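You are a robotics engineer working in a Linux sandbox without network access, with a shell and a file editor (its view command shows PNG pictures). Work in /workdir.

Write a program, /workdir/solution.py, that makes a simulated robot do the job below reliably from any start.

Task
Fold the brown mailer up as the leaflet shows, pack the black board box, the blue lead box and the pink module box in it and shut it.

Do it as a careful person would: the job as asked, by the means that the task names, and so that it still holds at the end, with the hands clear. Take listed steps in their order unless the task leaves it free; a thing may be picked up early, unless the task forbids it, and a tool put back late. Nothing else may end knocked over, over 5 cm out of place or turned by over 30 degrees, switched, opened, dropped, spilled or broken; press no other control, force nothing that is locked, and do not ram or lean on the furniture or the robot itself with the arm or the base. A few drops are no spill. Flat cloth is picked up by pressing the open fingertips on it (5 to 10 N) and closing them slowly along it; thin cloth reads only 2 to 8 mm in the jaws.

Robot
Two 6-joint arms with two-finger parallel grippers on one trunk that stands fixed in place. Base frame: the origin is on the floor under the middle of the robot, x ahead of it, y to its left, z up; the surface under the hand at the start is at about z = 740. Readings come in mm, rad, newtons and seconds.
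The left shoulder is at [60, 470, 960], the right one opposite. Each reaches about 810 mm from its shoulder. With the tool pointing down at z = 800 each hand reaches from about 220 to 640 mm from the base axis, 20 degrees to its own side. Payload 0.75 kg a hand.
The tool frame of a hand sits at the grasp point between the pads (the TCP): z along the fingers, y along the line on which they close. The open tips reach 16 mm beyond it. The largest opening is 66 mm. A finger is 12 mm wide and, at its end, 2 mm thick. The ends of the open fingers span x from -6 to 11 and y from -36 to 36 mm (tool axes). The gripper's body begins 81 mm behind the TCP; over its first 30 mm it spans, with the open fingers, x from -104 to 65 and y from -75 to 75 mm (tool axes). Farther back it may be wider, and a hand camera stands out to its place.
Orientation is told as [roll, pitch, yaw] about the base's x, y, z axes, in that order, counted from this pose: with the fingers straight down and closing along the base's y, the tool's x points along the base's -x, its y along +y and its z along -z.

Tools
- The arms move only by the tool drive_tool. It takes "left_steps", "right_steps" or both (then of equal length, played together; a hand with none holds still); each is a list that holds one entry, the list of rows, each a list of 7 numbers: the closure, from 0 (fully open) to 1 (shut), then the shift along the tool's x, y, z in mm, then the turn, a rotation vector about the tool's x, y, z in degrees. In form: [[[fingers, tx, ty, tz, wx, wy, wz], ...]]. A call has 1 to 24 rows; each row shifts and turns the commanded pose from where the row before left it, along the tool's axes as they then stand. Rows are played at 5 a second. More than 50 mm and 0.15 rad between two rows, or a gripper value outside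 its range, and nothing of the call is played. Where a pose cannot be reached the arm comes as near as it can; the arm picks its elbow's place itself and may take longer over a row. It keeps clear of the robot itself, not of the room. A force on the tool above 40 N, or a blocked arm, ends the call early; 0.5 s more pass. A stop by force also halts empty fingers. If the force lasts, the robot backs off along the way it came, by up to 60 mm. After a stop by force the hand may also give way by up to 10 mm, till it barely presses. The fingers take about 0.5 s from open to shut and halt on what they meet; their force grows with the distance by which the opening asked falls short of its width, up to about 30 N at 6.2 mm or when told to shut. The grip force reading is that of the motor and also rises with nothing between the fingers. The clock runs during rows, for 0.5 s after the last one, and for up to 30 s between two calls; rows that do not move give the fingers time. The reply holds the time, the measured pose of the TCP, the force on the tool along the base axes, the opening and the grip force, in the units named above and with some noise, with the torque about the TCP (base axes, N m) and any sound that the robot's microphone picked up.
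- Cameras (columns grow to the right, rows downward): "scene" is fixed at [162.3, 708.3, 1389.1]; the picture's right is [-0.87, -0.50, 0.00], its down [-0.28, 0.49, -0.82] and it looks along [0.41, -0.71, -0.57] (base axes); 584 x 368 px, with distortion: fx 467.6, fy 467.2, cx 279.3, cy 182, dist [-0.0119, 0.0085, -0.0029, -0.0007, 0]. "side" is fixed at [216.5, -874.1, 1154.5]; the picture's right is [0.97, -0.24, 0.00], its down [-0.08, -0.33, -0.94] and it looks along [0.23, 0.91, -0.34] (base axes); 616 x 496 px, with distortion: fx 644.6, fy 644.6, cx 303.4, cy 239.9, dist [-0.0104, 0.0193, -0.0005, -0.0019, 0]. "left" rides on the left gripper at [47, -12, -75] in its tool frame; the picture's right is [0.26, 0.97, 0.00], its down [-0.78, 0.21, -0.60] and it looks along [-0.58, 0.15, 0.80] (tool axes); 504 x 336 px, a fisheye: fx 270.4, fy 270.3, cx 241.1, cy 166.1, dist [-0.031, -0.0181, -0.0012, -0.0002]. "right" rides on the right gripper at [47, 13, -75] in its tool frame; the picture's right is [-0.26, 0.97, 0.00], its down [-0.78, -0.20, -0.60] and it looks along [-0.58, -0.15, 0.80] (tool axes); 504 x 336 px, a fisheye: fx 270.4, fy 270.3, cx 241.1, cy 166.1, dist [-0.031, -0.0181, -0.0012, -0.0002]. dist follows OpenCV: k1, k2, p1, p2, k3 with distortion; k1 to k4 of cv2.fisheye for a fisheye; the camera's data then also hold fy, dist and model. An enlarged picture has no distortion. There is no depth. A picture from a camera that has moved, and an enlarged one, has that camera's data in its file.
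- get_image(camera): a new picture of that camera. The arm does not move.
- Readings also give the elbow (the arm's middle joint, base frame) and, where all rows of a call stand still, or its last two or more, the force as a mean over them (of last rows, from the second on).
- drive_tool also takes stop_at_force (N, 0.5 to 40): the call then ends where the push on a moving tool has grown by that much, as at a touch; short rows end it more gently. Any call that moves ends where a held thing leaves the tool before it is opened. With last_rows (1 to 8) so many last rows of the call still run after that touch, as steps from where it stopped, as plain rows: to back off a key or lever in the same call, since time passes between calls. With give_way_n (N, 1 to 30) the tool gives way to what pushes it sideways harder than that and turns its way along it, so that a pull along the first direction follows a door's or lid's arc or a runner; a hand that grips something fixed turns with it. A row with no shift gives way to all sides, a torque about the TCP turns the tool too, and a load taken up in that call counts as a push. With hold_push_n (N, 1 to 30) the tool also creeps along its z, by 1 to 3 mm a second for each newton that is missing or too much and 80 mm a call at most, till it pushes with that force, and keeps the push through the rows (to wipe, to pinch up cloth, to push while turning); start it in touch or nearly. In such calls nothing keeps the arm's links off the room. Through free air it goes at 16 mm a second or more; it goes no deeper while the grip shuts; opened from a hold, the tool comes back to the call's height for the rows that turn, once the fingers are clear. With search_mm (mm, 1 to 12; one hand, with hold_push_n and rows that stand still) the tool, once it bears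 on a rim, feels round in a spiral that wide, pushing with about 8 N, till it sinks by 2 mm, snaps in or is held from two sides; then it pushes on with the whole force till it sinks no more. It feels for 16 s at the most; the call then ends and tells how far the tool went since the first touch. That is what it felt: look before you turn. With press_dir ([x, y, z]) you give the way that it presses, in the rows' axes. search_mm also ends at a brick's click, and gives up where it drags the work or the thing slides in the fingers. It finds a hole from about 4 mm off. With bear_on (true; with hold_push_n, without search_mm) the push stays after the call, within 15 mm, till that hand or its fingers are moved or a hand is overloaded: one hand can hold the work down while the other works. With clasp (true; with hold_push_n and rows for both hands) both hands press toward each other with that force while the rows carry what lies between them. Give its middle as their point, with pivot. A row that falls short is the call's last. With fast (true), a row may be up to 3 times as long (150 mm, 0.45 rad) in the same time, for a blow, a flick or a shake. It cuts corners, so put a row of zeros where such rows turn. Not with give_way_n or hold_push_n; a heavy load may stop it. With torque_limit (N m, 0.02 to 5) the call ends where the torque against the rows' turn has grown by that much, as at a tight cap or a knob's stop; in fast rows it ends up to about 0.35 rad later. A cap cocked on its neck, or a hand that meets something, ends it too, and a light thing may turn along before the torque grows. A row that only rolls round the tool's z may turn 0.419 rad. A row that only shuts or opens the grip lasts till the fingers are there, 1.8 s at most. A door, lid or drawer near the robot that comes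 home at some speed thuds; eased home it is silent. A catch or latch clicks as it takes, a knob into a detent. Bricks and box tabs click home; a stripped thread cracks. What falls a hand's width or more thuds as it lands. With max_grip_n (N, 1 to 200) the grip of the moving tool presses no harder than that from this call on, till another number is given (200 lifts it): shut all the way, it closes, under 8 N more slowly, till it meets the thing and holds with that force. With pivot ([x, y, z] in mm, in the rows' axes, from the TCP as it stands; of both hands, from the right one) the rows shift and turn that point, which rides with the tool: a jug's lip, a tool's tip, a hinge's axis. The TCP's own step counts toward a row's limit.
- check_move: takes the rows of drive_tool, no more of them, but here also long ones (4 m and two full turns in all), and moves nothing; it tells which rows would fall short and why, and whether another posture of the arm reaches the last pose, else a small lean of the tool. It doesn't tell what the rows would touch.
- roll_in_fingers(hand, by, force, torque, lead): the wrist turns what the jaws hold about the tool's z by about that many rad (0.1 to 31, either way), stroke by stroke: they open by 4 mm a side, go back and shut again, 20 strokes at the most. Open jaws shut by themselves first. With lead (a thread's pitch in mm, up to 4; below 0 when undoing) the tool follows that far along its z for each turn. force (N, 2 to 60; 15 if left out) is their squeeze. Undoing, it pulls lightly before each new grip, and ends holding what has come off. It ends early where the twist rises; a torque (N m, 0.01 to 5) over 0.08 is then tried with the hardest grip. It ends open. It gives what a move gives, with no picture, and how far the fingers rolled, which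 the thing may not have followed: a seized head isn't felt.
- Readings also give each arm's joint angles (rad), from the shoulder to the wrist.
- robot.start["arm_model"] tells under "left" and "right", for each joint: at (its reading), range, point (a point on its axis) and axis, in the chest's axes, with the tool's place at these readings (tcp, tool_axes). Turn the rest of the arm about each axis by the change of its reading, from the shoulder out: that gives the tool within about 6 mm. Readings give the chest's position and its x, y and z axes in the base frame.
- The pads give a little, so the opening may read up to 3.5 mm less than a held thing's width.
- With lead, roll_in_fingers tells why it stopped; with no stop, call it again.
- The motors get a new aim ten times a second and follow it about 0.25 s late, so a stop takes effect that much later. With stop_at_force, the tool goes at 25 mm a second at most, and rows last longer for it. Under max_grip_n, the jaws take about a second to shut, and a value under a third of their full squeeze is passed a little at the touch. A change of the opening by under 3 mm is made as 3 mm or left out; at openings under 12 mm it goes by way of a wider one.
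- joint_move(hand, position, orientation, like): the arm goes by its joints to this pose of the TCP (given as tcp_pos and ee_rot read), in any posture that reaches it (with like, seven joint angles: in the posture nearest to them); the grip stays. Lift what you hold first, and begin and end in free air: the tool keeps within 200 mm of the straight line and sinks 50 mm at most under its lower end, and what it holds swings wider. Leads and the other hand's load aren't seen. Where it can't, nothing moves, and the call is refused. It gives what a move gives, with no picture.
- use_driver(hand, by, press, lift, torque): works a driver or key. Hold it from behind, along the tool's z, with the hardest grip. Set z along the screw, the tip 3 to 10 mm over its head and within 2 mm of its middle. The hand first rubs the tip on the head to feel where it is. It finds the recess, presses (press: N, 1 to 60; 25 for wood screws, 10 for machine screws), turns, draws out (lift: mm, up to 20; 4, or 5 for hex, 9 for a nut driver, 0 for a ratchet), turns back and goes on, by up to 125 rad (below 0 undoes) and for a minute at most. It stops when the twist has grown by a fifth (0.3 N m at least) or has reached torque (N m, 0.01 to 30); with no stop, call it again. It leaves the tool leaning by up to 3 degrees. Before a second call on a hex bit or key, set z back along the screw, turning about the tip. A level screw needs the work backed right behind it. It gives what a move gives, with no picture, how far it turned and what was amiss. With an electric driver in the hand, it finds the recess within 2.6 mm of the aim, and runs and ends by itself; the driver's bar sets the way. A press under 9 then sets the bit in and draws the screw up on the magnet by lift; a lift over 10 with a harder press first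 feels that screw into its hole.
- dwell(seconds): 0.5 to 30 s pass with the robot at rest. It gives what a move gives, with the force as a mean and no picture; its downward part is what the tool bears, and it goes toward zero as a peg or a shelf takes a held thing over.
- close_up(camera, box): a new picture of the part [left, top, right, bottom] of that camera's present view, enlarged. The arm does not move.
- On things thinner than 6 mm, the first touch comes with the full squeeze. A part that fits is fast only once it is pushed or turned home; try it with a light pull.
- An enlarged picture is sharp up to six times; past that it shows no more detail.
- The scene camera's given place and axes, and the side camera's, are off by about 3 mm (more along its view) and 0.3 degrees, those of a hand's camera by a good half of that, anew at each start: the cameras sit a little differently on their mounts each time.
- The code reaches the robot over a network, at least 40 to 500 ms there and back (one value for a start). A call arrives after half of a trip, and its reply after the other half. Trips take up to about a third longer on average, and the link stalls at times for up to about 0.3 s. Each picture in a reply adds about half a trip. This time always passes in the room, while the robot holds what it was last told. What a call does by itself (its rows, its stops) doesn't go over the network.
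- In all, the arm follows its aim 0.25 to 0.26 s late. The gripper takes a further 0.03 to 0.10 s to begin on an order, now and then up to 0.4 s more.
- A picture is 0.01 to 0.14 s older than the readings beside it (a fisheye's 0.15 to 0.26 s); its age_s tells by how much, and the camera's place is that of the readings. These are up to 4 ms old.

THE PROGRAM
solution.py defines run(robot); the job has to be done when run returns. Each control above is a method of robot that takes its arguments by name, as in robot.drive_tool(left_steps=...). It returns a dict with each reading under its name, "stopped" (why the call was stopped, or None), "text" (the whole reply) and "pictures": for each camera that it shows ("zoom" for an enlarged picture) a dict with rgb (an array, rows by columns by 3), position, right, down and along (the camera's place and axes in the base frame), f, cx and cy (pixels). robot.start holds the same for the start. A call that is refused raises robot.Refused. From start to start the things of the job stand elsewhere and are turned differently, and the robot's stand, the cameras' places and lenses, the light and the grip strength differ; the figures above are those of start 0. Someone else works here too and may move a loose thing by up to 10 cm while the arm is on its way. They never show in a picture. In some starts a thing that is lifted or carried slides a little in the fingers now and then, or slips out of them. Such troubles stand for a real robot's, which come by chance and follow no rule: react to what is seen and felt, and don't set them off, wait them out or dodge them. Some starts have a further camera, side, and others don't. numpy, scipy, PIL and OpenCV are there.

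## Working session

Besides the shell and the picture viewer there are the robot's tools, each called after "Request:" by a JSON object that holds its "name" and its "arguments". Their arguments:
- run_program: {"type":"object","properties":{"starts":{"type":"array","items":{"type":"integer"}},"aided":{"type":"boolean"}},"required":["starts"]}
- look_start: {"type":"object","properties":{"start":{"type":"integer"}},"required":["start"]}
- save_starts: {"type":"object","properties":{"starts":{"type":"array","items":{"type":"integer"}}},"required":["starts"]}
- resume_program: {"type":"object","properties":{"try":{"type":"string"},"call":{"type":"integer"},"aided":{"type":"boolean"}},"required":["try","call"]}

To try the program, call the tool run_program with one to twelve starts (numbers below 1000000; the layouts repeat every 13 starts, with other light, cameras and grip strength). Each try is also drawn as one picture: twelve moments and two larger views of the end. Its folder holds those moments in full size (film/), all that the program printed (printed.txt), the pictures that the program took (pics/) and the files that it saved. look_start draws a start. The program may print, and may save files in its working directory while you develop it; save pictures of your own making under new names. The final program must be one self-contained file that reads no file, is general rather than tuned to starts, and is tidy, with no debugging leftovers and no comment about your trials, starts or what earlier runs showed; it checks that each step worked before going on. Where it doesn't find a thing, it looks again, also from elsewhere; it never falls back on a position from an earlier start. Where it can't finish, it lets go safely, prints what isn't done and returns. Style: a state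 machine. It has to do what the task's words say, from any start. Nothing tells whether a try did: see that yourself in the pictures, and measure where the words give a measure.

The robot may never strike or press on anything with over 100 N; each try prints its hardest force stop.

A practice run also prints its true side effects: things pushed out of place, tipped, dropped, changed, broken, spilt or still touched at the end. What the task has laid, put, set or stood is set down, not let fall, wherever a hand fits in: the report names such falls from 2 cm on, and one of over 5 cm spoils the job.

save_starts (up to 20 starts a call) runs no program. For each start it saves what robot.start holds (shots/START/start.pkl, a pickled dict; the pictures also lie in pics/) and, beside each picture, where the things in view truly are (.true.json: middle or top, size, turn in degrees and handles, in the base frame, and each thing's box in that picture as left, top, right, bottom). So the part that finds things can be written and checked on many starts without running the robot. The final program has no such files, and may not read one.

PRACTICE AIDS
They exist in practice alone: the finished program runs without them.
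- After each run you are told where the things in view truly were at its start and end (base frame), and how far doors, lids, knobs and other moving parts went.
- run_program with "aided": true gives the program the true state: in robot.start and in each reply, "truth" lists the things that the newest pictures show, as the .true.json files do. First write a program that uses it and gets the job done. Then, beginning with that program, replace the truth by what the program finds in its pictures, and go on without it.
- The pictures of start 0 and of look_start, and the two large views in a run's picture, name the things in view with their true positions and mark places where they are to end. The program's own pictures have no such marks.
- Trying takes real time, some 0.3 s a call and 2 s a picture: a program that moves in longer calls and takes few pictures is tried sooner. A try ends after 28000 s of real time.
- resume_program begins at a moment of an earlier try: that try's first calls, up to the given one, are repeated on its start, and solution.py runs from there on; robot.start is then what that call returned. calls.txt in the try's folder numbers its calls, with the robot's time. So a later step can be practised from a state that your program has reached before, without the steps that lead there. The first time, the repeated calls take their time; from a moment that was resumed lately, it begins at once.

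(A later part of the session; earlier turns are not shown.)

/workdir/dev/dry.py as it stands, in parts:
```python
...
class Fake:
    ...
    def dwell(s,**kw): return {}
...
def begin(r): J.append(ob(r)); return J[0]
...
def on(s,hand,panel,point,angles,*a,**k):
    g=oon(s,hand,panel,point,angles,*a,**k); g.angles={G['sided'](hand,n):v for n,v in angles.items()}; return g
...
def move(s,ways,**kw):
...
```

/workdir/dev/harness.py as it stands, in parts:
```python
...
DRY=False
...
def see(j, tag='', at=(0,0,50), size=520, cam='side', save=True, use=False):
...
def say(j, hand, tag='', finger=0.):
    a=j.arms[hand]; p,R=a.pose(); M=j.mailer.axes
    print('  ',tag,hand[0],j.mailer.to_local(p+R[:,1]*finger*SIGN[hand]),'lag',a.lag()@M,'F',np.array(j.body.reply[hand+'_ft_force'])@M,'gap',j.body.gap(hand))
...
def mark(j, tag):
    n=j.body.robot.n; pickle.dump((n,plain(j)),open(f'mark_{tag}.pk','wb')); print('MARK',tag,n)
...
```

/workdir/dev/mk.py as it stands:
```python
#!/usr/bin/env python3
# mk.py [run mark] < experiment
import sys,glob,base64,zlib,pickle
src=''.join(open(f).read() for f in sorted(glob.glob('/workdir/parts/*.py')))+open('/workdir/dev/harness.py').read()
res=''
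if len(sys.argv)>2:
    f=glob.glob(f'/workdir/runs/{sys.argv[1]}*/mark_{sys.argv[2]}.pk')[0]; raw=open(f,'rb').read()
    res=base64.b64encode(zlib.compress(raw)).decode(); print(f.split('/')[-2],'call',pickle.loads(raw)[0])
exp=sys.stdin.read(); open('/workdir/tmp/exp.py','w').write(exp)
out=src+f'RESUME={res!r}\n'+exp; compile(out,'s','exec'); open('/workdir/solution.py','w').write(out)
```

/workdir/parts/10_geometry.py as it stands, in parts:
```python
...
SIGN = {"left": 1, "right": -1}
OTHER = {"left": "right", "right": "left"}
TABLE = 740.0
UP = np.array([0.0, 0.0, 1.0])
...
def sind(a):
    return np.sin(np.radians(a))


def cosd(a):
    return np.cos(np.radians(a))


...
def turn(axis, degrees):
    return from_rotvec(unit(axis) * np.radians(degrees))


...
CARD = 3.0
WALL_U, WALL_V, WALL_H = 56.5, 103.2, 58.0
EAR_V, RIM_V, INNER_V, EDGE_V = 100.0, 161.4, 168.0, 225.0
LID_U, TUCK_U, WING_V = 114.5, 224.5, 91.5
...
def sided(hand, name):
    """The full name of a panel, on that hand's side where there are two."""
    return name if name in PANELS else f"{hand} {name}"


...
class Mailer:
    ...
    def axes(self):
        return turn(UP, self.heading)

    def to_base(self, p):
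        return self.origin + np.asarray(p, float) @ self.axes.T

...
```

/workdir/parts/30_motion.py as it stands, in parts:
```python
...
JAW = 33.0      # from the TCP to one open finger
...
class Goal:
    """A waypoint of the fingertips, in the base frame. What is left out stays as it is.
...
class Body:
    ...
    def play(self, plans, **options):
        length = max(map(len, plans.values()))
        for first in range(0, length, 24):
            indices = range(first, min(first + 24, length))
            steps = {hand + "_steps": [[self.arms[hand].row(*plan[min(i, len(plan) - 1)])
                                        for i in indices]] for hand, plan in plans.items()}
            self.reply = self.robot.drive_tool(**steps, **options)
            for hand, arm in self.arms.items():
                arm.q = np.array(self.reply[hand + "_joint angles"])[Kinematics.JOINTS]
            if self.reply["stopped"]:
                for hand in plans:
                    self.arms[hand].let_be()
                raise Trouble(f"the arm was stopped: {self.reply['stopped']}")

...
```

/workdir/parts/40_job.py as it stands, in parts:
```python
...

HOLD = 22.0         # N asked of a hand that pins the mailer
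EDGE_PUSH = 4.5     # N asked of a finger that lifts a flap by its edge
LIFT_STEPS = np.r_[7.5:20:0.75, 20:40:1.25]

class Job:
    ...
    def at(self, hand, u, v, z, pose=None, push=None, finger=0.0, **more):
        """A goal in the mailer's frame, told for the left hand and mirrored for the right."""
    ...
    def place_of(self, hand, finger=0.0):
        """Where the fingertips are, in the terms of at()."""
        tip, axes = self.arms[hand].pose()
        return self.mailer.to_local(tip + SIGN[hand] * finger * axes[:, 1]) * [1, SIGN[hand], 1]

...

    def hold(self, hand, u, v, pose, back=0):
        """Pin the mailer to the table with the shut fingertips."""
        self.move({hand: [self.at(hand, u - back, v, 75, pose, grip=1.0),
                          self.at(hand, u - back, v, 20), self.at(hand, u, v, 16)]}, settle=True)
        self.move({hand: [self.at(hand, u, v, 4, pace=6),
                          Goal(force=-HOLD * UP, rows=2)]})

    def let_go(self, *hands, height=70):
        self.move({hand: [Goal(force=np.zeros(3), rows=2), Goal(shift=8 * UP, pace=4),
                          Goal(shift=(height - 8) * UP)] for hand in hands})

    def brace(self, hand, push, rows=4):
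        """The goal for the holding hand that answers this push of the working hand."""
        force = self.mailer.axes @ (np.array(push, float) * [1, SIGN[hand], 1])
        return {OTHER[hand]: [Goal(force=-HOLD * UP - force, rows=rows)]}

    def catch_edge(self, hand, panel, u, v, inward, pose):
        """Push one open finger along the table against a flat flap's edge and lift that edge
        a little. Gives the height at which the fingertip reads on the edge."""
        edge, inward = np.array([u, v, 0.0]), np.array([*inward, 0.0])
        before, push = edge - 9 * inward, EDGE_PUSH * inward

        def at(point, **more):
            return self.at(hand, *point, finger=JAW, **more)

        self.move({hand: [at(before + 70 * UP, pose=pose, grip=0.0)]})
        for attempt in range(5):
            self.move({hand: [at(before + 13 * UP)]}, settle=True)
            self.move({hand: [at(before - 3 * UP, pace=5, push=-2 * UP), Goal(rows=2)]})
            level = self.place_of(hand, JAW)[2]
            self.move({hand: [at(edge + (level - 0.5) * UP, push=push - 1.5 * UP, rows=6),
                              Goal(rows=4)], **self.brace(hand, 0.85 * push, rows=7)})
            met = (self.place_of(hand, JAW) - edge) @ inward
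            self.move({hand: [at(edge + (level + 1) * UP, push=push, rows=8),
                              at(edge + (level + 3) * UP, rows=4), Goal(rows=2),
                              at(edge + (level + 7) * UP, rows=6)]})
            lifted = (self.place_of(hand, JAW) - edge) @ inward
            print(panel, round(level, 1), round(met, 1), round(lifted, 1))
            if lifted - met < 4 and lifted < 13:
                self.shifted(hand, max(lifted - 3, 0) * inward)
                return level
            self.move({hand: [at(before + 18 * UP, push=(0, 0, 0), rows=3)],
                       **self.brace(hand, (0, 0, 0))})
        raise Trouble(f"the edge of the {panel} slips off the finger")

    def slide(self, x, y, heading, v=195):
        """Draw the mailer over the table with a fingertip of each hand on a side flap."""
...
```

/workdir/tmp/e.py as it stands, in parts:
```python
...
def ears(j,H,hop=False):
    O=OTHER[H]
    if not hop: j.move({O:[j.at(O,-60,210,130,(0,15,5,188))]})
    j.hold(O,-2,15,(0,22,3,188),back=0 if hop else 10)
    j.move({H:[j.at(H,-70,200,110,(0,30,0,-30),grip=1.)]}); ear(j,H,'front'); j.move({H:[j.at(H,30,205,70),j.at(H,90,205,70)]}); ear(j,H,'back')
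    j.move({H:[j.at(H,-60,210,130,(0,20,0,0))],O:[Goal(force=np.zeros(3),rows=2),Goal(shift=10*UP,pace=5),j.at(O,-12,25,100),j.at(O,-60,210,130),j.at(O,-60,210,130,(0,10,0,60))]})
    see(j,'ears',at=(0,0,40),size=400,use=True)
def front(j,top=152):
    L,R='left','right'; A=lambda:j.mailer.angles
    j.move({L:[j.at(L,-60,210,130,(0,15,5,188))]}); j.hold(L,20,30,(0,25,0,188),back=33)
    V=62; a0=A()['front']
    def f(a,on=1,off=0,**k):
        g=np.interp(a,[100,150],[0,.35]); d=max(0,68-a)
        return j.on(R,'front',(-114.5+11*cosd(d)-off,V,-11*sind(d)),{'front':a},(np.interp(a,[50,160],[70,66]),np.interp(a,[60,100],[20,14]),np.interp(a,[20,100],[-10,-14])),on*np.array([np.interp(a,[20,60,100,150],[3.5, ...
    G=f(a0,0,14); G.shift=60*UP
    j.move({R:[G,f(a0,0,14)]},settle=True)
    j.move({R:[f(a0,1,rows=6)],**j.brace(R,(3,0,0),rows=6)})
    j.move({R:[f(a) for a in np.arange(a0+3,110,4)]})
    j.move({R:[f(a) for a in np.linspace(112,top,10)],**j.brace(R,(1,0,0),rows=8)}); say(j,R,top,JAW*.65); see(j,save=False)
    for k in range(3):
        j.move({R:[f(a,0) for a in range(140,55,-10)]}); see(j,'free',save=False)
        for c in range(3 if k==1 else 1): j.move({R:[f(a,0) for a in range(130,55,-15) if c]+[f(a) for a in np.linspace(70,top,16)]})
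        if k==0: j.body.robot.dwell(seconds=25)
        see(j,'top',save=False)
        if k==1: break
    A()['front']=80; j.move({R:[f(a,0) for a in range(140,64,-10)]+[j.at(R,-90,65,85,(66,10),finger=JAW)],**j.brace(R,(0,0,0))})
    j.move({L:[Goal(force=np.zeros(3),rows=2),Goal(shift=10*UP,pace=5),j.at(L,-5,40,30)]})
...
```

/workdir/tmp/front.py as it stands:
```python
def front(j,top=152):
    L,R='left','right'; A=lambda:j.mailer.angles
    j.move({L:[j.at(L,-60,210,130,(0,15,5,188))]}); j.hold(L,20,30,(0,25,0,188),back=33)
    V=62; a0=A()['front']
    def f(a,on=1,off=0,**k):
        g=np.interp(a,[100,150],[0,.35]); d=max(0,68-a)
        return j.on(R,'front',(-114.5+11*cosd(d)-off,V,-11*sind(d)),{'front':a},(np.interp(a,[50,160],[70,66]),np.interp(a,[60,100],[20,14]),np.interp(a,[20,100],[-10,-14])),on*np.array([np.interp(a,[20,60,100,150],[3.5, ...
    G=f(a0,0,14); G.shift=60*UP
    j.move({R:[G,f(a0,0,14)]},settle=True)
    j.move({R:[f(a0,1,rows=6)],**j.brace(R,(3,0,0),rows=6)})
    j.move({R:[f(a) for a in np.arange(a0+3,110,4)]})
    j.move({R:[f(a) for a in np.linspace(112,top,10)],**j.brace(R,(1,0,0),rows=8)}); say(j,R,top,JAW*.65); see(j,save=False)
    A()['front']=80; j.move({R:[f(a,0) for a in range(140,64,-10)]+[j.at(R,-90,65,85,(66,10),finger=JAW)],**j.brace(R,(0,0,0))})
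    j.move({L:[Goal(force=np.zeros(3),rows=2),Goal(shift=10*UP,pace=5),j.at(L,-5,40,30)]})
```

Request:
{"name": "resume_program", "arguments": {"try": "029_start5", "call": 99, "aided": true}}

```text
start 5: the program crashed; ended at 184 s after 10 calls; force stops 1, the hardest at 40 N; side effects: sample mailer front is still touched; picture: runs/032_start5/film.png
truly, at the start (base frame, mm): brown mailer middle [322.0, 14.0, 741.0], turned -84.0 degrees; black board box middle [491.0, -435.0, 749.0], turned 21.0 degrees; brown mailer inside top [326.0, 15.0, 743.0], turned -84.0 degrees; blue lead box middle [567.0, 263.0, 750.0], turned -77.0 degrees; pink module box middle [413.0, -306.0, 757.0], turned 126.0 degrees; brown mailer back wall middle [407.0, 23.0, 741.0], turned to -0.0 degrees (shut 90.0, open 0.0); brown mailer left outer wall middle [308.0, 146.0, 741.0], turned to -0.0 degrees (shut 90.0, open 0.0); brown mailer left back ear middle [393.0, 147.0, 741.0], turned to 0.0 degrees (shut 90.0, open 0.0); brown mailer right inner wall middle [342.0, -181.0, 741.0], turned to 0.0 degrees (shut 90.0, open 0.0); brown mailer right wall top middle [339.0, -150.0, 741.0], turned to 0.0 degrees (shut 90.0, open 0.0); brown mailer front wall middle [237.0, 6.0, 741.0], turned to 0.0 degrees (shut 90.0, open 0.0); brown mailer left wall top middle [305.0, 178.0, 741.0], turned to 0.0 degrees (shut 90.0, open 0.0); brown mailer right outer wall middle [335.0, -118.0, 741.0], turned to -0.0 degrees (shut 90.0, open 0.0); brown mailer left front ear middle [225.0, 130.0, 741.0], turned to -0.0 degrees (shut 90.0, open 0.0); brown mailer lid middle [490.0, 32.0, 741.0], turned to -0.0 degrees (shut 90.0, open 0.0); brown mailer right back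 ear middle [418.0, -101.0, 741.0], turned to 0.0 degrees (shut 90.0, open 0.0)
truly, at the end (base frame, mm): brown mailer middle [388.0, -15.0, 741.0], turned -89.0 degrees; black board box middle [491.0, -435.0, 749.0], turned 21.0 degrees; brown mailer inside top [392.0, -15.0, 743.0], turned -89.0 degrees; blue lead box middle [567.0, 263.0, 750.0], turned -77.0 degrees; pink module box middle [415.0, -383.0, 757.0], turned 106.0 degrees; brown mailer back wall middle [455.0, -14.0, 769.0], turned to 68.5 degrees (shut 90.0, open 0.0); brown mailer front wall middle [353.0, -16.0, 761.0], turned to 137.8 degrees (shut 90.0, open 0.0); brown mailer right front ear middle [353.0, -141.0, 762.0], turned to -6.0 degrees (shut 90.0, open 0.0); brown mailer right outer wall middle [391.0, -148.0, 742.0], turned to 0.4 degrees (shut 90.0, open 0.0); brown mailer left outer wall middle [385.0, 117.0, 742.0], turned to 0.2 degrees (shut 90.0, open 0.0); brown mailer right back ear middle [458.0, -138.0, 767.0], turned to -1.1 degrees (shut 90.0, open 0.0); brown mailer left back ear middle [452.0, 111.0, 767.0], turned to -1.1 degrees (shut 90.0, open 0.0); brown mailer left front ear middle [347.0, 109.0, 762.0], turned to -6.0 degrees (shut 90.0, open 0.0); brown mailer right wall top middle [392.0, -180.0, 742.0], turned to -0.1 degrees (shut 90.0, open 0.0); brown mailer lid middle [476.0, -13.0, 849.0], turned to 10.6 degrees (shut 90.0, open 0.0); brown mailer right lid wing middle [481.0, -126.0, 850.0], turned to -4.5 degrees (shut 90.0, open 0.0)
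truly, parts that move: brown mailer back wall turns from 90 (shut) to 0 (open) degrees: -0 at the start, -0 to 70.7 on the way, 68.5 at the end; brown mailer left outer wall turns from 90 (shut) to 0 (open) degrees: -0 at the start, -0 to 0.9 on the way, 0.2 at the end; brown mailer left back ear turns from 90 (shut) to 0 (open) degrees: 0 at the start, -1.1 to 0 on the way, -1.1 at the end; brown mailer right inner wall turns from 90 (shut) to 0 (open) degrees: 0 at the start, 0 to 0.1 on the way, 0.1 at the end; brown mailer right wall top turns from 90 (shut) to 0 (open) degrees: 0 at the start, -0.1 to 0 on the way, -0.1 at the end; brown mailer front wall turns from 90 (shut) to 0 (open) degrees: 0 at the start, 0 to 137.8 on the way, 137.8 at the end; brown mailer left wall top turns from 90 (shut) to 0 (open) degrees: 0 at the start, -0.2 to 0 on the way, -0.2 at the end; brown mailer right outer wall turns from 90 (shut) to 0 (open) degrees: -0 at the start, -0 to 0.4 on the way, 0.4 at the end
   ! 109 ['stops so far: 1, the hardest at 40 N', 'stopped in row 9 (left hand): the force on the tool passed its limit at 40 N (the readings are from after the stop); the commanded pose is now the mea']
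Traceback (most recent call last):
  File "solution.py", line 897, in run
    front(j); see(j,'rel',save=False,use=True); mark(j,'h')
    ~~~~~^^^
  File "solution.py", line 886, in front
    j.move({R:[f(a) for a in np.linspace(112,top,10)],**j.brace(R,(1,0,0),rows=8)}); say(j,R,top,JAW*.65); see(j,save=False)
    ~~~~~~^^^^^^^^^^^^^^^^^^^^^^^^^^^^^^^^^^^^^^^^^^^^^^^^^^^^^^^^^^^^^^^^^^^^^^^^^
  File "solution.py", line 569, in move
    self.play(plans, **options)
    ~~~~~~~~~^^^^^^^^^^^^^^^^^^
  File "solution.py", line 587, in play
    raise Trouble(f"the arm was stopped: {self.reply['stopped']}")
<run_path>.Trouble: the arm was stopped: stopped in row 9 (left hand): the force on the tool passed its limit at 40 N (the readings are from after the stop); the commanded pose is now the measured one
```

```bash
cd /workdir; python3 - <<'E'
s=open('parts/40_job.py').read()
s=s.replace("HOLD = 22.0         # N asked of a hand that pins the mailer","HOLD = 19.0         # N asked of a hand that pins the mailer")
s=s.replace("def hold(self, hand, u, v, pose, back=0):","def hold(self, hand, u, v, pose, back=0, down=HOLD):").replace("Goal(force=-HOLD * UP, rows=2)]})","Goal(force=-down * UP, rows=2)]})")
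s=s.replace("def brace(self, hand, push, rows=4):","def brace(self, hand, push, rows=4, down=HOLD):").replace("Goal(force=-HOLD * UP - force","Goal(force=-down * UP - force")
open('parts/40_job.py','w').write(s)
for f in('tmp/front.py','tmp/front2.py'):
    s=open(f).read().replace("j.brace(R,(1,0,0),rows=8)","j.brace(R,(1,0,0),rows=6,down=13)").replace("j.brace(R,(0,0,0))","j.brace(R,(0,0,0),down=13)").replace("    j.move({R:[f(a) for a in np.linspace(112","    say(j,L,'hold')\n    j.move({R:[f(a) for a in np.linspace(112"); open(f,'w').write(s)
s=open('tmp/ears.py').read().replace("back=0 if hop else 10)","back=0 if hop else 10,down=16); say(j,O,'hold')"); open('tmp/ears.py','w').write(s)
E
cat tmp/ears.py tmp/front2.py - > tmp/e.py <<'E'
def run(robot):
    j=begin(robot); L,R='left','right'; A=lambda:j.mailer.angles
    front(j); see(j,'rel',save=False,use=True); mark(j,'h')
    j.move({R:[j.at(R,-90,150,120,(30,10))]})
    ears(j,R,True); mark(j,'i'); ears(j,L); mark(j,'j')
E
python3 dev/mk.py 029 g < tmp/e.py; python3 dev/dry.py | tail -1
```

```text
029_start5 call 99
dry ok
```

Request:
{"name": "resume_program", "arguments": {"try": "029_start5", "call": 99, "aided": true}}

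```text
start 5: the program ran to its end; ended at 361 s after 80 calls; force stops 0; side effects: none; picture: runs/033_start5/film.png
truly, at the start (base frame, mm): brown mailer middle [322.0, 14.0, 741.0], turned -84.0 degrees; black board box middle [491.0, -435.0, 749.0], turned 21.0 degrees; brown mailer inside top [326.0, 15.0, 743.0], turned -84.0 degrees; blue lead box middle [567.0, 263.0, 750.0], turned -77.0 degrees; pink module box middle [413.0, -306.0, 757.0], turned 126.0 degrees; brown mailer back wall middle [407.0, 23.0, 741.0], turned to -0.0 degrees (shut 90.0, open 0.0); brown mailer left outer wall middle [308.0, 146.0, 741.0], turned to -0.0 degrees (shut 90.0, open 0.0); brown mailer left back ear middle [393.0, 147.0, 741.0], turned to 0.0 degrees (shut 90.0, open 0.0); brown mailer right inner wall middle [342.0, -181.0, 741.0], turned to 0.0 degrees (shut 90.0, open 0.0); brown mailer right wall top middle [339.0, -150.0, 741.0], turned to 0.0 degrees (shut 90.0, open 0.0); brown mailer front wall middle [237.0, 6.0, 741.0], turned to 0.0 degrees (shut 90.0, open 0.0); brown mailer left wall top middle [305.0, 178.0, 741.0], turned to 0.0 degrees (shut 90.0, open 0.0); brown mailer right outer wall middle [335.0, -118.0, 741.0], turned to -0.0 degrees (shut 90.0, open 0.0); brown mailer left front ear middle [225.0, 130.0, 741.0], turned to -0.0 degrees (shut 90.0, open 0.0); brown mailer lid middle [490.0, 32.0, 741.0], turned to -0.0 degrees (shut 90.0, open 0.0); brown mailer right back ear middle [418.0, -101.0, 741.0], turned to 0.0 degrees (shut 90.0, open 0.0)
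truly, at the end (base frame, mm): brown mailer middle [390.0, -20.0, 741.0], turned -89.0 degrees; black board box middle [491.0, -435.0, 749.0], turned 21.0 degrees; brown mailer inside top [394.0, -20.0, 743.0], turned -89.0 degrees; blue lead box middle [567.0, 263.0, 750.0], turned -77.0 degrees; pink module box middle [415.0, -383.0, 757.0], turned 106.0 degrees; brown mailer right inner wall middle [393.0, -217.0, 742.0], turned to 0.1 degrees (shut 90.0, open 0.0); brown mailer right front ear middle [355.0, -122.0, 773.0], turned to 87.8 degrees (shut 90.0, open 0.0); brown mailer right wall top middle [392.0, -185.0, 742.0], turned to -0.2 degrees (shut 90.0, open 0.0); brown mailer right outer wall middle [392.0, -153.0, 742.0], turned to 0.1 degrees (shut 90.0, open 0.0); brown mailer left inner wall middle [387.0, 176.0, 742.0], turned to 0.1 degrees (shut 90.0, open 0.0); brown mailer right lid wing middle [481.0, -132.0, 850.0], turned to -4.4 degrees (shut 90.0, open 0.0); brown mailer left front ear middle [317.0, 101.0, 767.0], turned to -24.8 degrees (shut 90.0, open 0.0); brown mailer right back ear middle [435.0, -121.0, 776.0], turned to 86.6 degrees (shut 90.0, open 0.0); brown mailer left wall top middle [387.0, 145.0, 742.0], turned to -0.1 degrees (shut 90.0, open 0.0); brown mailer left outer wall middle [388.0, 112.0, 742.0], turned to 0.0 degrees (shut 90.0, open 0.0); brown mailer left lid wing middle [476.0, 94.0, 850.0], turned to 0.3 degrees (shut 90.0, open 0.0)
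truly, parts that move: brown mailer back wall turns from 90 (shut) to 0 (open) degrees: -0 at the start, -0 to 84.3 on the way, 68.7 at the end; brown mailer left outer wall turns from 90 (shut) to 0 (open) degrees: -0 at the start, -0 to 0.9 on the way, 0 at the end; brown mailer left back ear turns from 90 (shut) to 0 (open) degrees: 0 at the start, -1.1 to 0 on the way, -0.9 at the end; brown mailer right inner wall turns from 90 (shut) to 0 (open) degrees: 0 at the start, 0 to 0.1 on the way, 0.1 at the end; brown mailer right wall top turns from 90 (shut) to 0 (open) degrees: 0 at the start, -0.2 to 0 on the way, -0.2 at the end; brown mailer front wall turns from 90 (shut) to 0 (open) degrees: 0 at the start, 0 to 151.3 on the way, 81 at the end; brown mailer left wall top turns from 90 (shut) to 0 (open) degrees: 0 at the start, -0.2 to 0 on the way, -0.1 at the end; brown mailer right outer wall turns from 90 (shut) to 0 (open) degrees: -0 at the start, -0 to 0.2 on the way, 0.1 at the end
   hold l [18.7 30.8  5.6] lag [-1.3  0.8  1.6] F [ 5.3 -2.4 21.9] gap 0.0
   152 r [-17.  -63.4  30.4] lag [-1.3 -1.3  5.3] F [-8.  -6.8 16.2] gap 44.4
T   (387.0, -18.0, 741.0, 0.0, 0) back=70 front=145 LFE=-22 lid=10 RFE=-22 RW=-4
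T  free (387.0, -18.0, 741.0, 0.0, 0) back=70 front=75 LFE=-8 lid=10 RFE=-8
T  top (388.0, -18.0, 741.0, 0.0, 0) back=70 front=151 LFE=-46 lid=10 RFE=-46 RW=-4
T  free (388.0, -18.0, 741.0, 0.0, 0) back=70 front=90 LFE=-24 lid=10 RFE=-24
T  top (389.0, -18.0, 741.0, 1.0, 0) back=70 front=150 LFE=-41 lid=10 RFE=-41 RW=-4
T  rel (389.0, -20.0, 741.0, 1.0, 0) back=70 front=90 LFE=-24 lid=10 RFE=-24
MARK h 124
   hold l [-2.4 15.9  4.9] lag [-0.4  0.9  0.9] F [ 0.3 -2.2 18.9] gap 0.0
   front ear r [ -21.5 -127.2   21.8] lag [1.6 1.  2.8] F [-2.3 -1.   1.9] gap 0.0
T   (389.0, -20.0, 741.0, 1.0, 0) back=70 front=90 LFE=-24 lid=10 RFE=57
   front ear r [-42.7 -59.2  13.3] lag [-3.9  1.3  0.3] F [-1.5 -2.1  0.1] gap 0.0
T   (389.0, -20.0, 741.0, 1.0, 0) back=70 front=85 LFE=-24 lid=10 RFE=168
   back ear r [  31.3 -126.2   22. ] lag [0.5 2.4 3. ] F [ 4.2  0.3 -1.8] gap 0.0
T   (389.0, -20.0, 741.0, 1.0, 0) back=84 front=85 LFE=-24 lid=11 RBE=52 RFE=88 RW=-4
   back ear r [ 48.9 -63.2  13.5] lag [ 3.7 -2.7  0.5] F [-3.  -1.2  1.8] gap 0.0
T   (389.0, -20.0, 741.0, 1.0, 0) back=69 front=85 LFE=-24 lid=11 RBE=166 RFE=88 RW=-4
T 0 ears (389.0, -20.0, 741.0, 1.0, 0) back=71 front=85 LFE=-24 lid=7 RBE=87 RFE=88 RW=-4
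MARK i 151
   hold r [ -1.4 -16.9   3.8] lag [ 0.6 -1.8 -0.2] F [ 0.5  4.4 16.7] gap 0.0
   ! 157 ["left hand out of reach, approached as far as the arm can: row 8 (row 8: the arm would meet the robot's body; short by 4.0 mm and 0.017 rad)"]
   front ear l [-46.1 175.6  22.9] lag [-21.5  47.4   3.9] F [-1.1  0.4  2. ] gap 0.0
T   (389.0, -21.0, 741.0, 1.0, 0) back=69 front=85 LFE=-24 lid=11 RBE=87 RFE=88
   front ear l [-63.7 110.1  13.5] lag [-23.4  49.6   0.5] F [0.5 3.6 0.4] gap 0.0
T   (389.0, -21.0, 741.0, 1.0, 0) back=69 front=81 LFE=-41 lid=11 RBE=87 RFE=88
   back ear l [  2.5 172.1  22.3] lag [-27.9  43.5   3.3] F [ 1.6 -0.  -2.4] gap 0.0
T   (389.0, -21.0, 741.0, 1.0, 0) back=69 front=81 LFE=-25 lid=11 RBE=87 RFE=88
   back ear l [ 27.7 114.   12.2] lag [-17.1  53.5  -0.8] F [-2.   1.7  1.6] gap 0.0
T   (389.0, -21.0, 741.0, 1.0, 0) back=69 front=81 LFE=-25 lid=10 RBE=87 RFE=88
T 1 ears (390.0, -20.0, 741.0, 1.0, 0) back=71 front=81 LFE=-25 lid=7 RBE=87 RFE=88 RW=-4
MARK j 179
```

```bash
cd /workdir; cat > parts/50_walls.py <<'E'

    # ------------------------------------------------------------ front and back wall

    def by_wing(self, back, wing, tipped=0.0, reach=116, **more):
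        """The right hand's goal while it holds its wing, with the back wall at this angle and
        the floor tipped up about the front crease."""
        goal = self.on("right", "wing", (182, reach, CARD / 2),
                       {"back": back, "lid": 0, "wing": wing}, (0, 90, 0, 180), ride=True, **more)
        rot = turn(self.mailer.axes[:, 1], -tipped)
        crease = self.mailer.to_base([-WALL_U, 0, CARD / 2])
        goal.point, goal.axes = crease + rot @ (goal.point - crease), rot @ goal.axes
        return goal

    def raise_wing(self):
        """Bend up the right wing, which serves as a handle for the walls."""
        self.hold("left", 172, 35, (0, 35, 6))
        level = self.catch_edge("right", "wing", 178, 141, (0, -1), (0, 20))

        def edge(a, push):
            return self.on("right", "wing", (178, 141, level * cosd(a)), {"wing": a},
                           (0, 20 - 0.2 * a), (0, -push, 0), finger=JAW)

        self.move({"right": [edge(a, 4) for a in [*LIFT_STEPS, *range(40, 81, 4)]]})
        self.wait(6)
        self.mailer.angles["right wing"] = 38
        self.move({"right": [*(edge(a, 0) for a in range(72, 30, -8)),
                             self.at("right", 170, 175, 70, (0, 20))],
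                   **self.brace("right", (0, 0, 0))})
        self.let_go("left")

    def take_wing(self):
        self.move({"right": [self.at("right", 150, 180, 110, (0, 35, 0, 90), grip=0.68),
                             self.by_wing(0, 40, reach=152)]}, settle=True)
        self.move({"right": [self.by_wing(0, 40, pace=8), Goal(grip=1.0, rows=4)]})

    def start_front_crease(self):
        """Pin the front wall and tip up the rest, so that the wall's edge stays off the table."""
        def tipping(angles):
            return {"right": [self.by_wing(0, 40 - 0.4 * a, tipped=a) for a in angles]}

        self.move(tipping(range(4, 53, 4)))
        self.wait(8)
        self.move(tipping(range(48, 19, -4)))
        self.let_go("left")
        self.move(tipping(range(16, -1, -4)))
        self.mailer.angles["front"] = 22

    def fold_back_wall(self):
        self.hold("left", 0, 185, (0, 28, 0))
        self.move({"right": [self.by_wing(b, np.interp(b, [0, 100, 160], [40, 0, -35]))
                             for b in range(5, 164, 4)]})
        self.wait(SETTING_TIME)
        self.move({"right": [*(self.by_wing(b, np.interp(b, [90, 160], [8, -35]))
                               for b in range(155, 89, -5)),
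                             Goal(grip=0.3, rows=3), self.by_wing(90, 0, reach=180)]})
        self.mailer.angles.update({"back": 86, "lid": 8, "right wing": -5})
        self.move({"right": [self.at("right", 60, 240, 170, (0, 50, 0, 90)),
                             self.at("right", -40, 220, 150, (0, 10))]})
        self.let_go("left")

    def fold_front_wall(self):
        def edge(a, effort=1.0, off=0, **more):
            grip, slope = np.interp(a, [100, 150], [0, 0.35]), max(0, 68 - a)
            pose = (np.interp(a, [50, 160], [70, 66]), np.interp(a, [60, 100], [20, 14]),
                    np.interp(a, [20, 100], [-10, -14]))
            push = (np.interp(a, [20, 100, 150], [3.5, 3, 1.5]), 0,
                    np.interp(a, [20, 60, 160], [2, 2.5, 4]))
            point = (-LID_U + 11 * cosd(slope) - off, 62, -11 * sind(slope))
            return self.on("right", "front", point, {"front": a}, pose, effort * np.array(push),
                           finger=JAW * (1 - grip), grip=grip, **more)

        start = self.mailer.angles["front"]
        self.reach_in("left", 20, 30, (0, 25, 0, 188), back=33)
        self.move({"right": [edge(start, 0, 14, shift=60 * UP), edge(start, 0, 14)]}, settle=True)
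        self.move({"right": [edge(start, rows=6)], **self.brace("right", (3, 0, 0), 6)})
        self.move({"right": [edge(a) for a in np.arange(start + 3, 110, 4)]})
        self.move({"right": [edge(a) for a in np.linspace(112, 143, 8)],
                   **self.brace("right", (1, 0, 0), 6, LIGHT_HOLD)})
        self.wait(SETTING_TIME)
        self.mailer.angles["front"] = 88
        self.move({"right": [*(edge(a, 0) for a in range(130, 69, -10)),
                             self.at("right", -90, 65, 85, (66, 10), finger=JAW),
                             self.at("right", -70, 210, 130, (0, 10))],
                   **self.brace("right", (0, 0, 0), 4, LIGHT_HOLD)})
        self.reach_out("left")

    # ------------------------------------------------------------ ears and side walls

    def fold_ear(self, hand, wall):
        """Sweep an ear round with the shut fingertips, low down so that the wall stays."""
        name, ahead = wall + " ear", wall == "back"
        start = self.mailer.angles[sided(hand, name)]

        def face(a, reach=43, off=0, **more):
            point = ((WALL_U + 15) * (1 if ahead else -1), EAR_V + reach,
                     np.interp(a, [0, 60, 100], [-9, -6, -3]) - off)
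            pitches = [0, 10, 12, 16] if ahead else [4, 4, -6, -15]
            pose = (0, np.interp(a, [70, 140], [50, 50 if ahead else 40]),
                    np.interp(a, [0, 40, 140, 170], pitches), -70)
            goal = self.on(hand, name, point, {name: a}, pose, **more)
            goal.point[2] = TABLE + np.interp(a, [0, 90, 140], [20, 20, 13])
            return goal

        before = face(start, 95, 13, shift=30 * UP) if ahead else face(start, 43, 13, shift=70 * UP)
        self.move({hand: [before, face(start, 43, 13)]}, settle=True)
        self.move({hand: [face(a, push=(0, 0, np.interp(a - start, [0, 18, 170], [0.3, 1.1, 1.4])))
                          for a in np.linspace(start, 146, 27)]})
        self.wait(15)
        self.mailer.angles[sided(hand, name)] = 88
        self.move({hand: [*(face(a, push=(0, 0, 0)) for a in range(140, 69, -10)),
                          self.at(hand, 10 if ahead else -10, 195, 60)]})

    def fold_ears(self, hand):
        self.reach_in(OTHER[hand], -2, 15, (0, 22, 3, 188), down=LIGHT_HOLD + 2)
        self.move({hand: [self.at(hand, -60, 190, 110, (0, 30, 0, -30), grip=1.0)]})
        self.fold_ear(hand, "front")
        self.fold_ear(hand, "back")
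        self.move({hand: [self.at(hand, -60, 210, 130, (0, 20))]})
        self.reach_out(OTHER[hand])

    def on_flap(self, hand, outer, bow, reach, off, pose=None, push=None, u=0, **more):
        """A goal outside a side flap's inner panel; bow is the fold of its two upper creases."""
        return self.on(hand, "inner", (u, INNER_V + reach, -off),
                       {"outer": outer, "rim": bow / 2, "inner": bow / 2}, pose, push, **more)

    def start_flap(self, hand):
        """Lift a side flap by its edge till that edge stays off the table."""
        level = self.catch_edge(hand, "inner", 0, EDGE_V, (0, -1), (0, 20), 3.5)

        def edge(a, push):
            return self.on_flap(hand, 0.15 * a, 0.85 * a, EDGE_V - INNER_V, -level * cosd(a),
                                (0, 20), (0, -push, 0), finger=JAW)

        self.move({hand: [edge(a, 3.5) for a in [*LIFT_STEPS, *range(40, 65, 3)]]})
        self.wait(5)
        self.move({hand: [*(edge(a, 0) for a in range(56, 23, -8)),
                          self.at(hand, 0, 245, 40, finger=JAW)],
                   **self.brace(hand, (0, 0, 0))})

    def raise_side_wall(self, hand):
        """Get one open finger under the flap's edge and carry the wall up against the ears."""
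        angles = self.mailer.angles
        outer, bow = angles[hand + " outer"], angles[hand + " rim"] + angles[hand + " inner"]

        def under(outer, bow, push=0.0, off=0, **more):
            slope = max(0, 55 - outer - bow)
            goal = self.on_flap(hand, outer, bow, 57 - 14 * cosd(slope) + off, 14 * sind(slope),
                                (0, np.interp(outer, [30, 80], [38, 46]), 4), (0, 0, push),
                                finger=JAW, grip=0.0, **more)
            goal.point[2] = max(goal.point[2], TABLE + 4)
            return goal

        self.move({hand: [under(outer, bow, off=22)]}, settle=True)
        self.move({hand: [under(outer, bow, 0.8, pace=5)], **self.brace(hand, (0, -0.8, 0))})
        self.move({hand: [under(a, bow + min(a - outer, 18), 1.2)
                          for a in np.arange(outer + 2, 91, 3)]})
        see(self,'up',at=(0,SIGN[hand]*100,60),size=400,cam='scene')
        self.move({hand: [under(91, b, 2) for b in np.linspace(bow + 22, 75, 8)]})
        self.wait(15)
        see(self,'over',at=(0,SIGN[hand]*100,60),size=400,cam='scene')
        self.move({hand: [*(under(a, a - 20) for a in range(85, 34, -10)),
                          self.at(hand, -20, 220, 140, (0, 20))],
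                   **self.brace(hand, (0, 0, 0))})

    def roll_side_wall(self, hand):
        """Press the inner panel over with one finger, then pinch it against the outer wall."""
        angles = self.mailer.angles
        outer, bow = angles[hand + " outer"], angles[hand + " rim"] + angles[hand + " inner"]
        u = -10

        def face(outer, bow, push=0.0, off=0, **more):
            return self.on_flap(hand, outer, bow, 42, 2 + off,
                                (0, np.interp(bow, [60, 110], [22, 12]), 2, 188), (0, 0, push),
                                u, finger=JAW, grip=0.0, **more)

        def astride(z, grip, lean, **more):
            return self.at(hand, u, WALL_V + 2.5, z, (0, lean, 2, 184), finger=-JAW * (1 - grip),
                           grip=grip, **more)

        self.move({hand: [self.at(hand, -50, 220, 140, (0, 15, 5, 188), grip=0.0),
                          face(outer, bow, off=18)]}, settle=True)
        self.move({hand: [*(face(a, bow + 0.3 * (a - outer), 1) for a in np.linspace(outer, 91, 12)),
                          *(face(91, b, 2) for b in np.linspace(bow + 18, 100, 10))]})
        say(self,hand,'flat',JAW); see(self,'flat',at=(0,SIGN[hand]*100,40),size=300,cam='scene')
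        self.move({hand: [astride(z, grip, lean, push=(0, 0, -2), rows=2) for z, grip, lean in
                          ((42, 0.1, 11), (36, 0.2, 9), (28, 0.22, 7), (22, 0.25, 5), (18, 0.3, 3))]})
        say(self,hand,'down',-JAW*.7); see(self,'down',at=(0,SIGN[hand]*100,40),size=300,cam='scene')
        self.move({hand: [astride(16, grip, 0, push=(0, 0, 0)) for grip in np.linspace(0.36, 1, 12)]})
        say(self,hand,'pinch',-4); see(self,'pinch',at=(0,SIGN[hand]*100,40),size=300,cam='scene')
        self.move({hand: [Goal(grip=0.55, rows=3), Goal(shift=75 * UP, pace=15),
                          self.at(hand, -60, 210, 130, (0, 15, 5, 188))]})
E
python3 - <<'E'
s=open('parts/40_job.py').read()
s=s.replace("EDGE_PUSH = 4.5     # N asked of a finger that lifts a flap by its edge\n","LIGHT_HOLD = 14.0\nSETTING_TIME = 60   # s for which a wall is kept overbent, so that it springs back less\n")
s=s.replace("u, v, inward, pose):","u, v, inward, pose, push=4.5):").replace("EDGE_PUSH * inward","push * inward")
s=s.replace("    def brace(self",'''    def reach_in(self, hand, u, v, pose, back=10, down=HOLD):
        """Pin the floor between the standing walls, with the hand's slim side to the lid."""
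        self.move({hand: [self.at(hand, -60, 210, 130, (0, 15, 5, 188), grip=1.0),
                          self.at(hand, u - back - 10, v + 20, 125, pose)]})
        self.hold(hand, u, v, pose, back, down)

    def reach_out(self, hand):
        v = self.place_of(hand)[1]
        self.move({hand: [Goal(force=np.zeros(3), rows=2), Goal(shift=10 * UP, pace=5),
                          self.at(hand, -5, v, 30), self.at(hand, -20, v + 10, 125),
                          self.at(hand, -60, 210, 140), self.at(hand, -60, 210, 140, (0, 10, 0, 60))]})

    def wait(self, seconds):
        for left in range(seconds, 0, -30):
            self.body.robot.dwell(seconds=min(left, 30))

    def brace(self''')
open('parts/40_job.py','w').write(s)
s=open('parts/30_motion.py').read()
s=s.replace('''            if self.reply["stopped"]:''','''            if self.reply["stopped"] or "out of reach" in self.reply["text"]:''')
open('parts/30_motion.py','w').write(s)
E
cat > tmp/e.py <<'E'
def run(robot):
    j=begin(robot); L,R='left','right'; U=lambda t='':see(j,t,use=True,save=False)
    j.let_go(L); j.hold(L,-74,60,(-20,15,2))
    j.move({R:[j.by_wing(0,40,pace=8),Goal(grip=1.,rows=4)]})
    j.start_front_crease(); see(j,save=False); j.fold_back_wall(); U('back')
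    j.slide(396,-20,0); U(); mark(j,'g'); j.fold_front_wall(); U('front'); mark(j,'h')
    j.fold_ears(R); U('ears'); j.fold_ears(L); U('ears'); mark(j,'j')
    j.reach_in(L,0,45,(0,18,3,188)); j.start_flap(R)
    if DRY: j.mailer.angles.update({'right outer':2,'right rim':10,'right inner':10})
    U('flap'); mark(j,'k'); j.raise_side_wall(R)
    if DRY: j.mailer.angles.update({'right outer':50,'right rim':17,'right inner':17})
    see(j,'raised',use=True,at=(0,-100,60),size=400,cam='scene'); mark(j,'l')
    j.roll_side_wall(R); see(j,'rolled',use=True,at=(0,-100,40),size=300,cam='scene'); mark(j,'m')
E
python3 dev/mk.py 025 f < tmp/e.py; python3 dev/dry.py | cut -c1-210 | grep -vE "^[^ ]* [rl]-[A-Za-z]*\[[^]]*\]$"
```

```text
025_start5 call 65
fold_front_wall:870>reach_in:712 lBODY-tuck[34-34/35 3]
reach_in:714>hold:701 lBODY-lid[0-5/6 0] lBODY-tuck[0-5/6 0] lBODY-LW[1-5/6 0]
reach_in:714>hold:703 lBODY-lid[0-4/5 0] lBODY-tuck[0-4/5 0] lBODY-LW[0-4/5 0]
run:6>fold_front_wall:871 lBODY-lid[0-14/15 0] lBODY-tuck[0-14/15 0] lBODY-LW[0-14/15 0]
run:6>fold_front_wall:872 lBODY-lid[0-5/6 0] lBODY-tuck[0-5/6 0] lBODY-LW[0-5/6 0] r-front[3-5/6 16]
run:6>fold_front_wall:873 lBODY-lid[0-21/22 0] lBODY-tuck[0-21/22 0] lBODY-LW[0-21/22 0] r-front[0-21/22 16] rBODY-lid[19-21/22 0] rBODY-tuck[19-21/22 0]
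run:6>fold_front_wall:874 hands 34 lBODY-lid[0-7/8 0] lBODY-tuck[0-7/8 0] lBODY-LW[0-7/8 0] rBODY-lid[0-7/8 0] rBODY-tuck[0-7/8 0] r-front[0-7/8 10] rBODY-RW[2-7/8 1]
run:6>fold_front_wall:878 lBODY-lid[0-20/21 0] lBODY-tuck[0-20/21 0] lBODY-LW[0-20/21 0] rBODY-lid[0-3/21 0] rBODY-tuck[0-3/21 0] rBODY-RW[0-1/21 2] r-front[0-6/21 16]
fold_front_wall:882>reach_out:718 lBODY-lid[0-7/54 0] lBODY-tuck[0-8/54 0] lBODY-LW[0-6/54 0]
reach_in:714>hold:701 lBODY-tuck[0-1/5 0] lBODY-lid[1-4/5 0] lBODY-LW[4-4/5 4]
reach_in:714>hold:703 lBODY-lid[0-4/5 0] lBODY-LW[0-4/5 5]
fold_ears:913>fold_ear:902 lBODY-lid[0-10/11 0] lBODY-LW[0-10/11 5]
fold_ears:913>fold_ear:903 lBODY-lid[0-26/27 0] lBODY-LW[0-26/27 5] r-RFE[0-26/27 24] rBODY-lid[21-23/27 5] rBODY-RW[21-26/27 1] rBODY-tuck[24-26/27 4]
fold_ears:913>fold_ear:907 lBODY-lid[0-7/11 0] lBODY-LW[0-7/11 5] rBODY-RW[0-2/11 1] r-RFE[0-7/11 24] rBODY-lid[1-2/11 5] rBODY-tuck[1-1/11 6]
fold_ears:914>fold_ear:902 lBODY-lid[0-6/7 0] lBODY-LW[0-6/7 5]
fold_ears:914>fold_ear:903 low 13 lBODY-lid[0-26/27 0] lBODY-LW[0-26/27 5] r-RBE[0-26/27 20] rBODY-RW[18-26/27 0] r-RFE[20-26/27 55] rBODY-lid[24-26/27 0]
fold_ears:914>fold_ear:907 low 13 lBODY-lid[0-7/11 0] lBODY-LW[0-7/11 5] rBODY-lid[0-0/11 1] rBODY-RW[0-4/11 0] r-RFE[0-2/11 50] r-RBE[0-6/11 10]
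fold_ears:916>reach_out:718 lBODY-lid[0-6/55 0] lBODY-LW[0-4/55 4] lBODY-tuck[6-8/55 1]
reach_in:714>hold:701 rBODY-tuck[0-1/5 0] rBODY-lid[1-4/5 0] rBODY-RW[4-4/5 5]
reach_in:714>hold:703 rBODY-lid[0-4/5 0] rBODY-RW[0-4/5 5]
fold_ears:913>fold_ear:902 rBODY-lid[0-10/11 0] rBODY-RW[0-10/11 5]
fold_ears:913>fold_ear:903 l-LFE[0-26/27 24] rBODY-lid[0-26/27 0] rBODY-RW[0-26/27 5] lBODY-LW[18-26/27 0] lBODY-lid[21-23/27 5] lBODY-tuck[24-26/27 4]
fold_ears:913>fold_ear:907 lBODY-LW[0-3/11 0] l-LFE[0-7/11 24] rBODY-lid[0-7/11 0] rBODY-RW[0-7/11 5] lBODY-lid[1-2/11 5] lBODY-tuck[1-1/11 6]
fold_ears:914>fold_ear:902 rBODY-lid[0-6/7 0] rBODY-RW[0-6/7 5]
fold_ears:914>fold_ear:903 low 13 l-LBE[0-26/27 20] rBODY-lid[0-26/27 0] rBODY-RW[0-26/27 5] lBODY-LW[14-26/27 0] l-LFE[20-26/27 55] lBODY-lid[24-26/27 0]
fold_ears:914>fold_ear:907 low 13 lBODY-lid[0-0/11 1] lBODY-LW[0-6/11 0] l-LFE[0-2/11 50] l-LBE[0-6/11 10] rBODY-lid[0-7/11 0] rBODY-RW[0-7/11 5]
fold_ears:916>reach_out:718 rBODY-lid[0-6/55 0] rBODY-RW[0-4/55 5] rBODY-tuck[6-8/55 1]
run:8>reach_in:712 lBODY-tuck[34-34/35 5]
reach_in:714>hold:701 lBODY-tuck[0-1/5 0] lBODY-lid[1-4/5 0] lBODY-LW[1-4/5 0]
reach_in:714>hold:703 lBODY-lid[0-4/5 0] lBODY-LW[0-4/5 0]
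start_flap:925>catch_edge:745 lBODY-lid[0-9/10 0] lBODY-LW[0-9/10 0]
inner -3.0 0.0 -0.0
run:8>start_flap:931 lBODY-lid[0-41/42 0] lBODY-LW[0-41/42 0]
run:8>start_flap:933 lBODY-lid[0-5/6 0] lBODY-LW[0-5/6 0]
run:10>raise_side_wall:950 lBODY-lid[0-3/4 0] lBODY-LW[0-3/4 0]
run:10>raise_side_wall:951 lBODY-lid[0-4/5 0] lBODY-LW[0-4/5 0]
run:10>raise_side_wall:952 lBODY-lid[0-28/29 0] lBODY-LW[0-28/29 0] r-RI[4-28/29 7]
run:10>raise_side_wall:955 hands 21 lBODY-lid[0-7/8 0] lBODY-LW[0-7/8 0] rBODY-tuck[5-7/8 3] rBODY-RW[7-7/8 3]
run:10>raise_side_wall:958 hands 30 lBODY-lid[0-9/10 0] lBODY-LW[0-9/10 0]
run:13>roll_side_wall:977 lim 7 lBODY-lid[29-31/32 0] lBODY-LW[29-31/32 0]
run:13>roll_side_wall:979 lBODY-lid[0-21/22 0] lBODY-LW[0-21/22 0] r-RI[0-13/22 16] rBODY-RW[15-21/22 3] rBODY-lid[18-21/22 3]
run:13>roll_side_wall:982 hands 22 rBODY-lid[0-9/10 0] rBODY-RW[0-9/10 0] r-RI[0-5/10 80] rBODY-RI[6-9/10 1]
run:13>roll_side_wall:985 hands 18 rBODY-lid[0-11/12 0] rBODY-RW[0-11/12 2] rBODY-RI[0-11/12 0] r-RFE[10-11/12 40]
run:13>roll_side_wall:987 rBODY-lid[0-6/13 0] rBODY-RW[0-6/13 0] rBODY-RI[0-2/13 0] r-RO[0-2/13 28] r-RR[0-2/13 36] r-RI[0-8/13 88] rBODY-tuck[5-7/13 0]
dry ok
```

```bash
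cd /workdir; sed -i 's/for b in range(5, 164, 4)/for b in range(4, 153, 4)/; s/for b in range(155, 89, -5)/for b in range(145, 89, -5)/; s/(0, 22, 3, 188), down/(0, 22, 12, 190), down/; s/np.interp(bow, \[60, 110\], \[22, 12\]), 2, 188)/np.interp(bow, [60, 110], [22, 12]), 9, 190)/; s/(0, lean, 2, 184)/(0, lean, 9, 184)/; s/"lid": 8, "right wing"/"lid": 3, "right wing"/; s/^        self.wait(SETTING_TIME)/        see(self,"top",save=False); self.wait(SETTING_TIME); see(self,"top",save=False)/; s/^        self.wait(15)$/        self.wait(15); see(self,"top",save=False,cam="scene")/' parts/50_walls.py; sed -i 's/(0,18,3,188)/(0,22,12,190)/; s/reach_in(L,0,45/reach_in(L,-2,50/' tmp/e.py; sed -i 's/(0, 15, 5, 188)/(0, 15, 10, 190)/' parts/*.py;  python3 dev/mk.py 025 f < tmp/e.py; python3 dev/dry.py | cut -c1-210 | grep -vE "^[^ ]* [rl]-[A-Za-z]*\[[^]]*\]$" | grep -v front_wall | tail -16
```

```text
025_start5 call 65
reach_in:714>hold:703 rBODY-front[2-4/5 4] rBODY-RFE[2-4/5 6]
fold_ears:913>fold_ear:902 rBODY-front[0-10/11 4] rBODY-RFE[0-10/11 6]
fold_ears:913>fold_ear:903 l-LFE[0-26/27 24] rBODY-front[0-26/27 4] rBODY-RFE[0-26/27 6] lBODY-LW[23-26/27 1]
fold_ears:913>fold_ear:907 lBODY-LW[0-1/11 1] l-LFE[0-7/11 24] rBODY-front[0-7/11 4] rBODY-RFE[0-7/11 6]
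fold_ears:914>fold_ear:902 rBODY-front[0-6/7 4] rBODY-RFE[0-6/7 6]
fold_ears:914>fold_ear:903 low 13 l-LBE[0-26/27 20] rBODY-front[0-26/27 4] rBODY-RFE[0-26/27 6] l-LFE[20-26/27 55] lBODY-LW[22-26/27 0] lBODY-lid[24-26/27 0]
fold_ears:914>fold_ear:907 low 13 lBODY-lid[0-0/11 1] lBODY-LW[0-1/11 0] l-LFE[0-2/11 50] l-LBE[0-6/11 10] rBODY-front[0-7/11 4] rBODY-RFE[0-7/11 6]
fold_ears:916>reach_out:718 rBODY-front[0-1/55 4] rBODY-RFE[0-1/55 6]
inner -3.0 0.0 -0.0
run:10>raise_side_wall:952 l-LFE[0-28/29 72] r-RI[4-28/29 7]
run:10>raise_side_wall:955 hands 34 l-LFE[0-7/8 72] rBODY-tuck[6-7/8 3] rBODY-RW[7-7/8 4]
run:13>roll_side_wall:979 l-LFE[0-21/22 72] r-RI[0-19/22 16]
run:13>roll_side_wall:982 hands 31 r-RI[0-5/10 80] rBODY-RI[5-9/10 1]
run:13>roll_side_wall:985 hands 29 rBODY-RI[0-11/12 0] r-RFE[10-11/12 45]
run:13>roll_side_wall:987 rBODY-RI[0-2/13 0] r-RO[0-2/13 32] r-RI[0-8/13 88]
dry ok
```

```bash
cd /workdir; sed -i 's/(0, 22, 12, 190), down/(0, 21, 9, 190), down/' parts/50_walls.py; sed -i 's/reach_in(L,-2,50,(0,22,12,190))/reach_in(L,-2,45,(0,19,9,190))/' tmp/e.py; python3 dev/mk.py 025 f < tmp/e.py; python3 dev/dry.py | cut -c1-210 | tail -8
```

```text
025_start5 call 65
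run:10>raise_side_wall:952 r-RI[4-28/29 7]
run:10>raise_side_wall:955 hands 24 rBODY-tuck[6-7/8 3] rBODY-RW[7-7/8 4]
run:10>raise_side_wall:958 hands 34
run:13>roll_side_wall:979 r-RI[0-19/22 16]
run:13>roll_side_wall:982 hands 23 r-RI[0-5/10 80] rBODY-RI[5-9/10 1]
run:13>roll_side_wall:985 hands 20 rBODY-RI[0-11/12 0] r-RFE[10-11/12 45]
run:13>roll_side_wall:987 rBODY-RI[0-2/13 0] r-RO[0-2/13 32] r-RI[0-8/13 88]
dry ok
```

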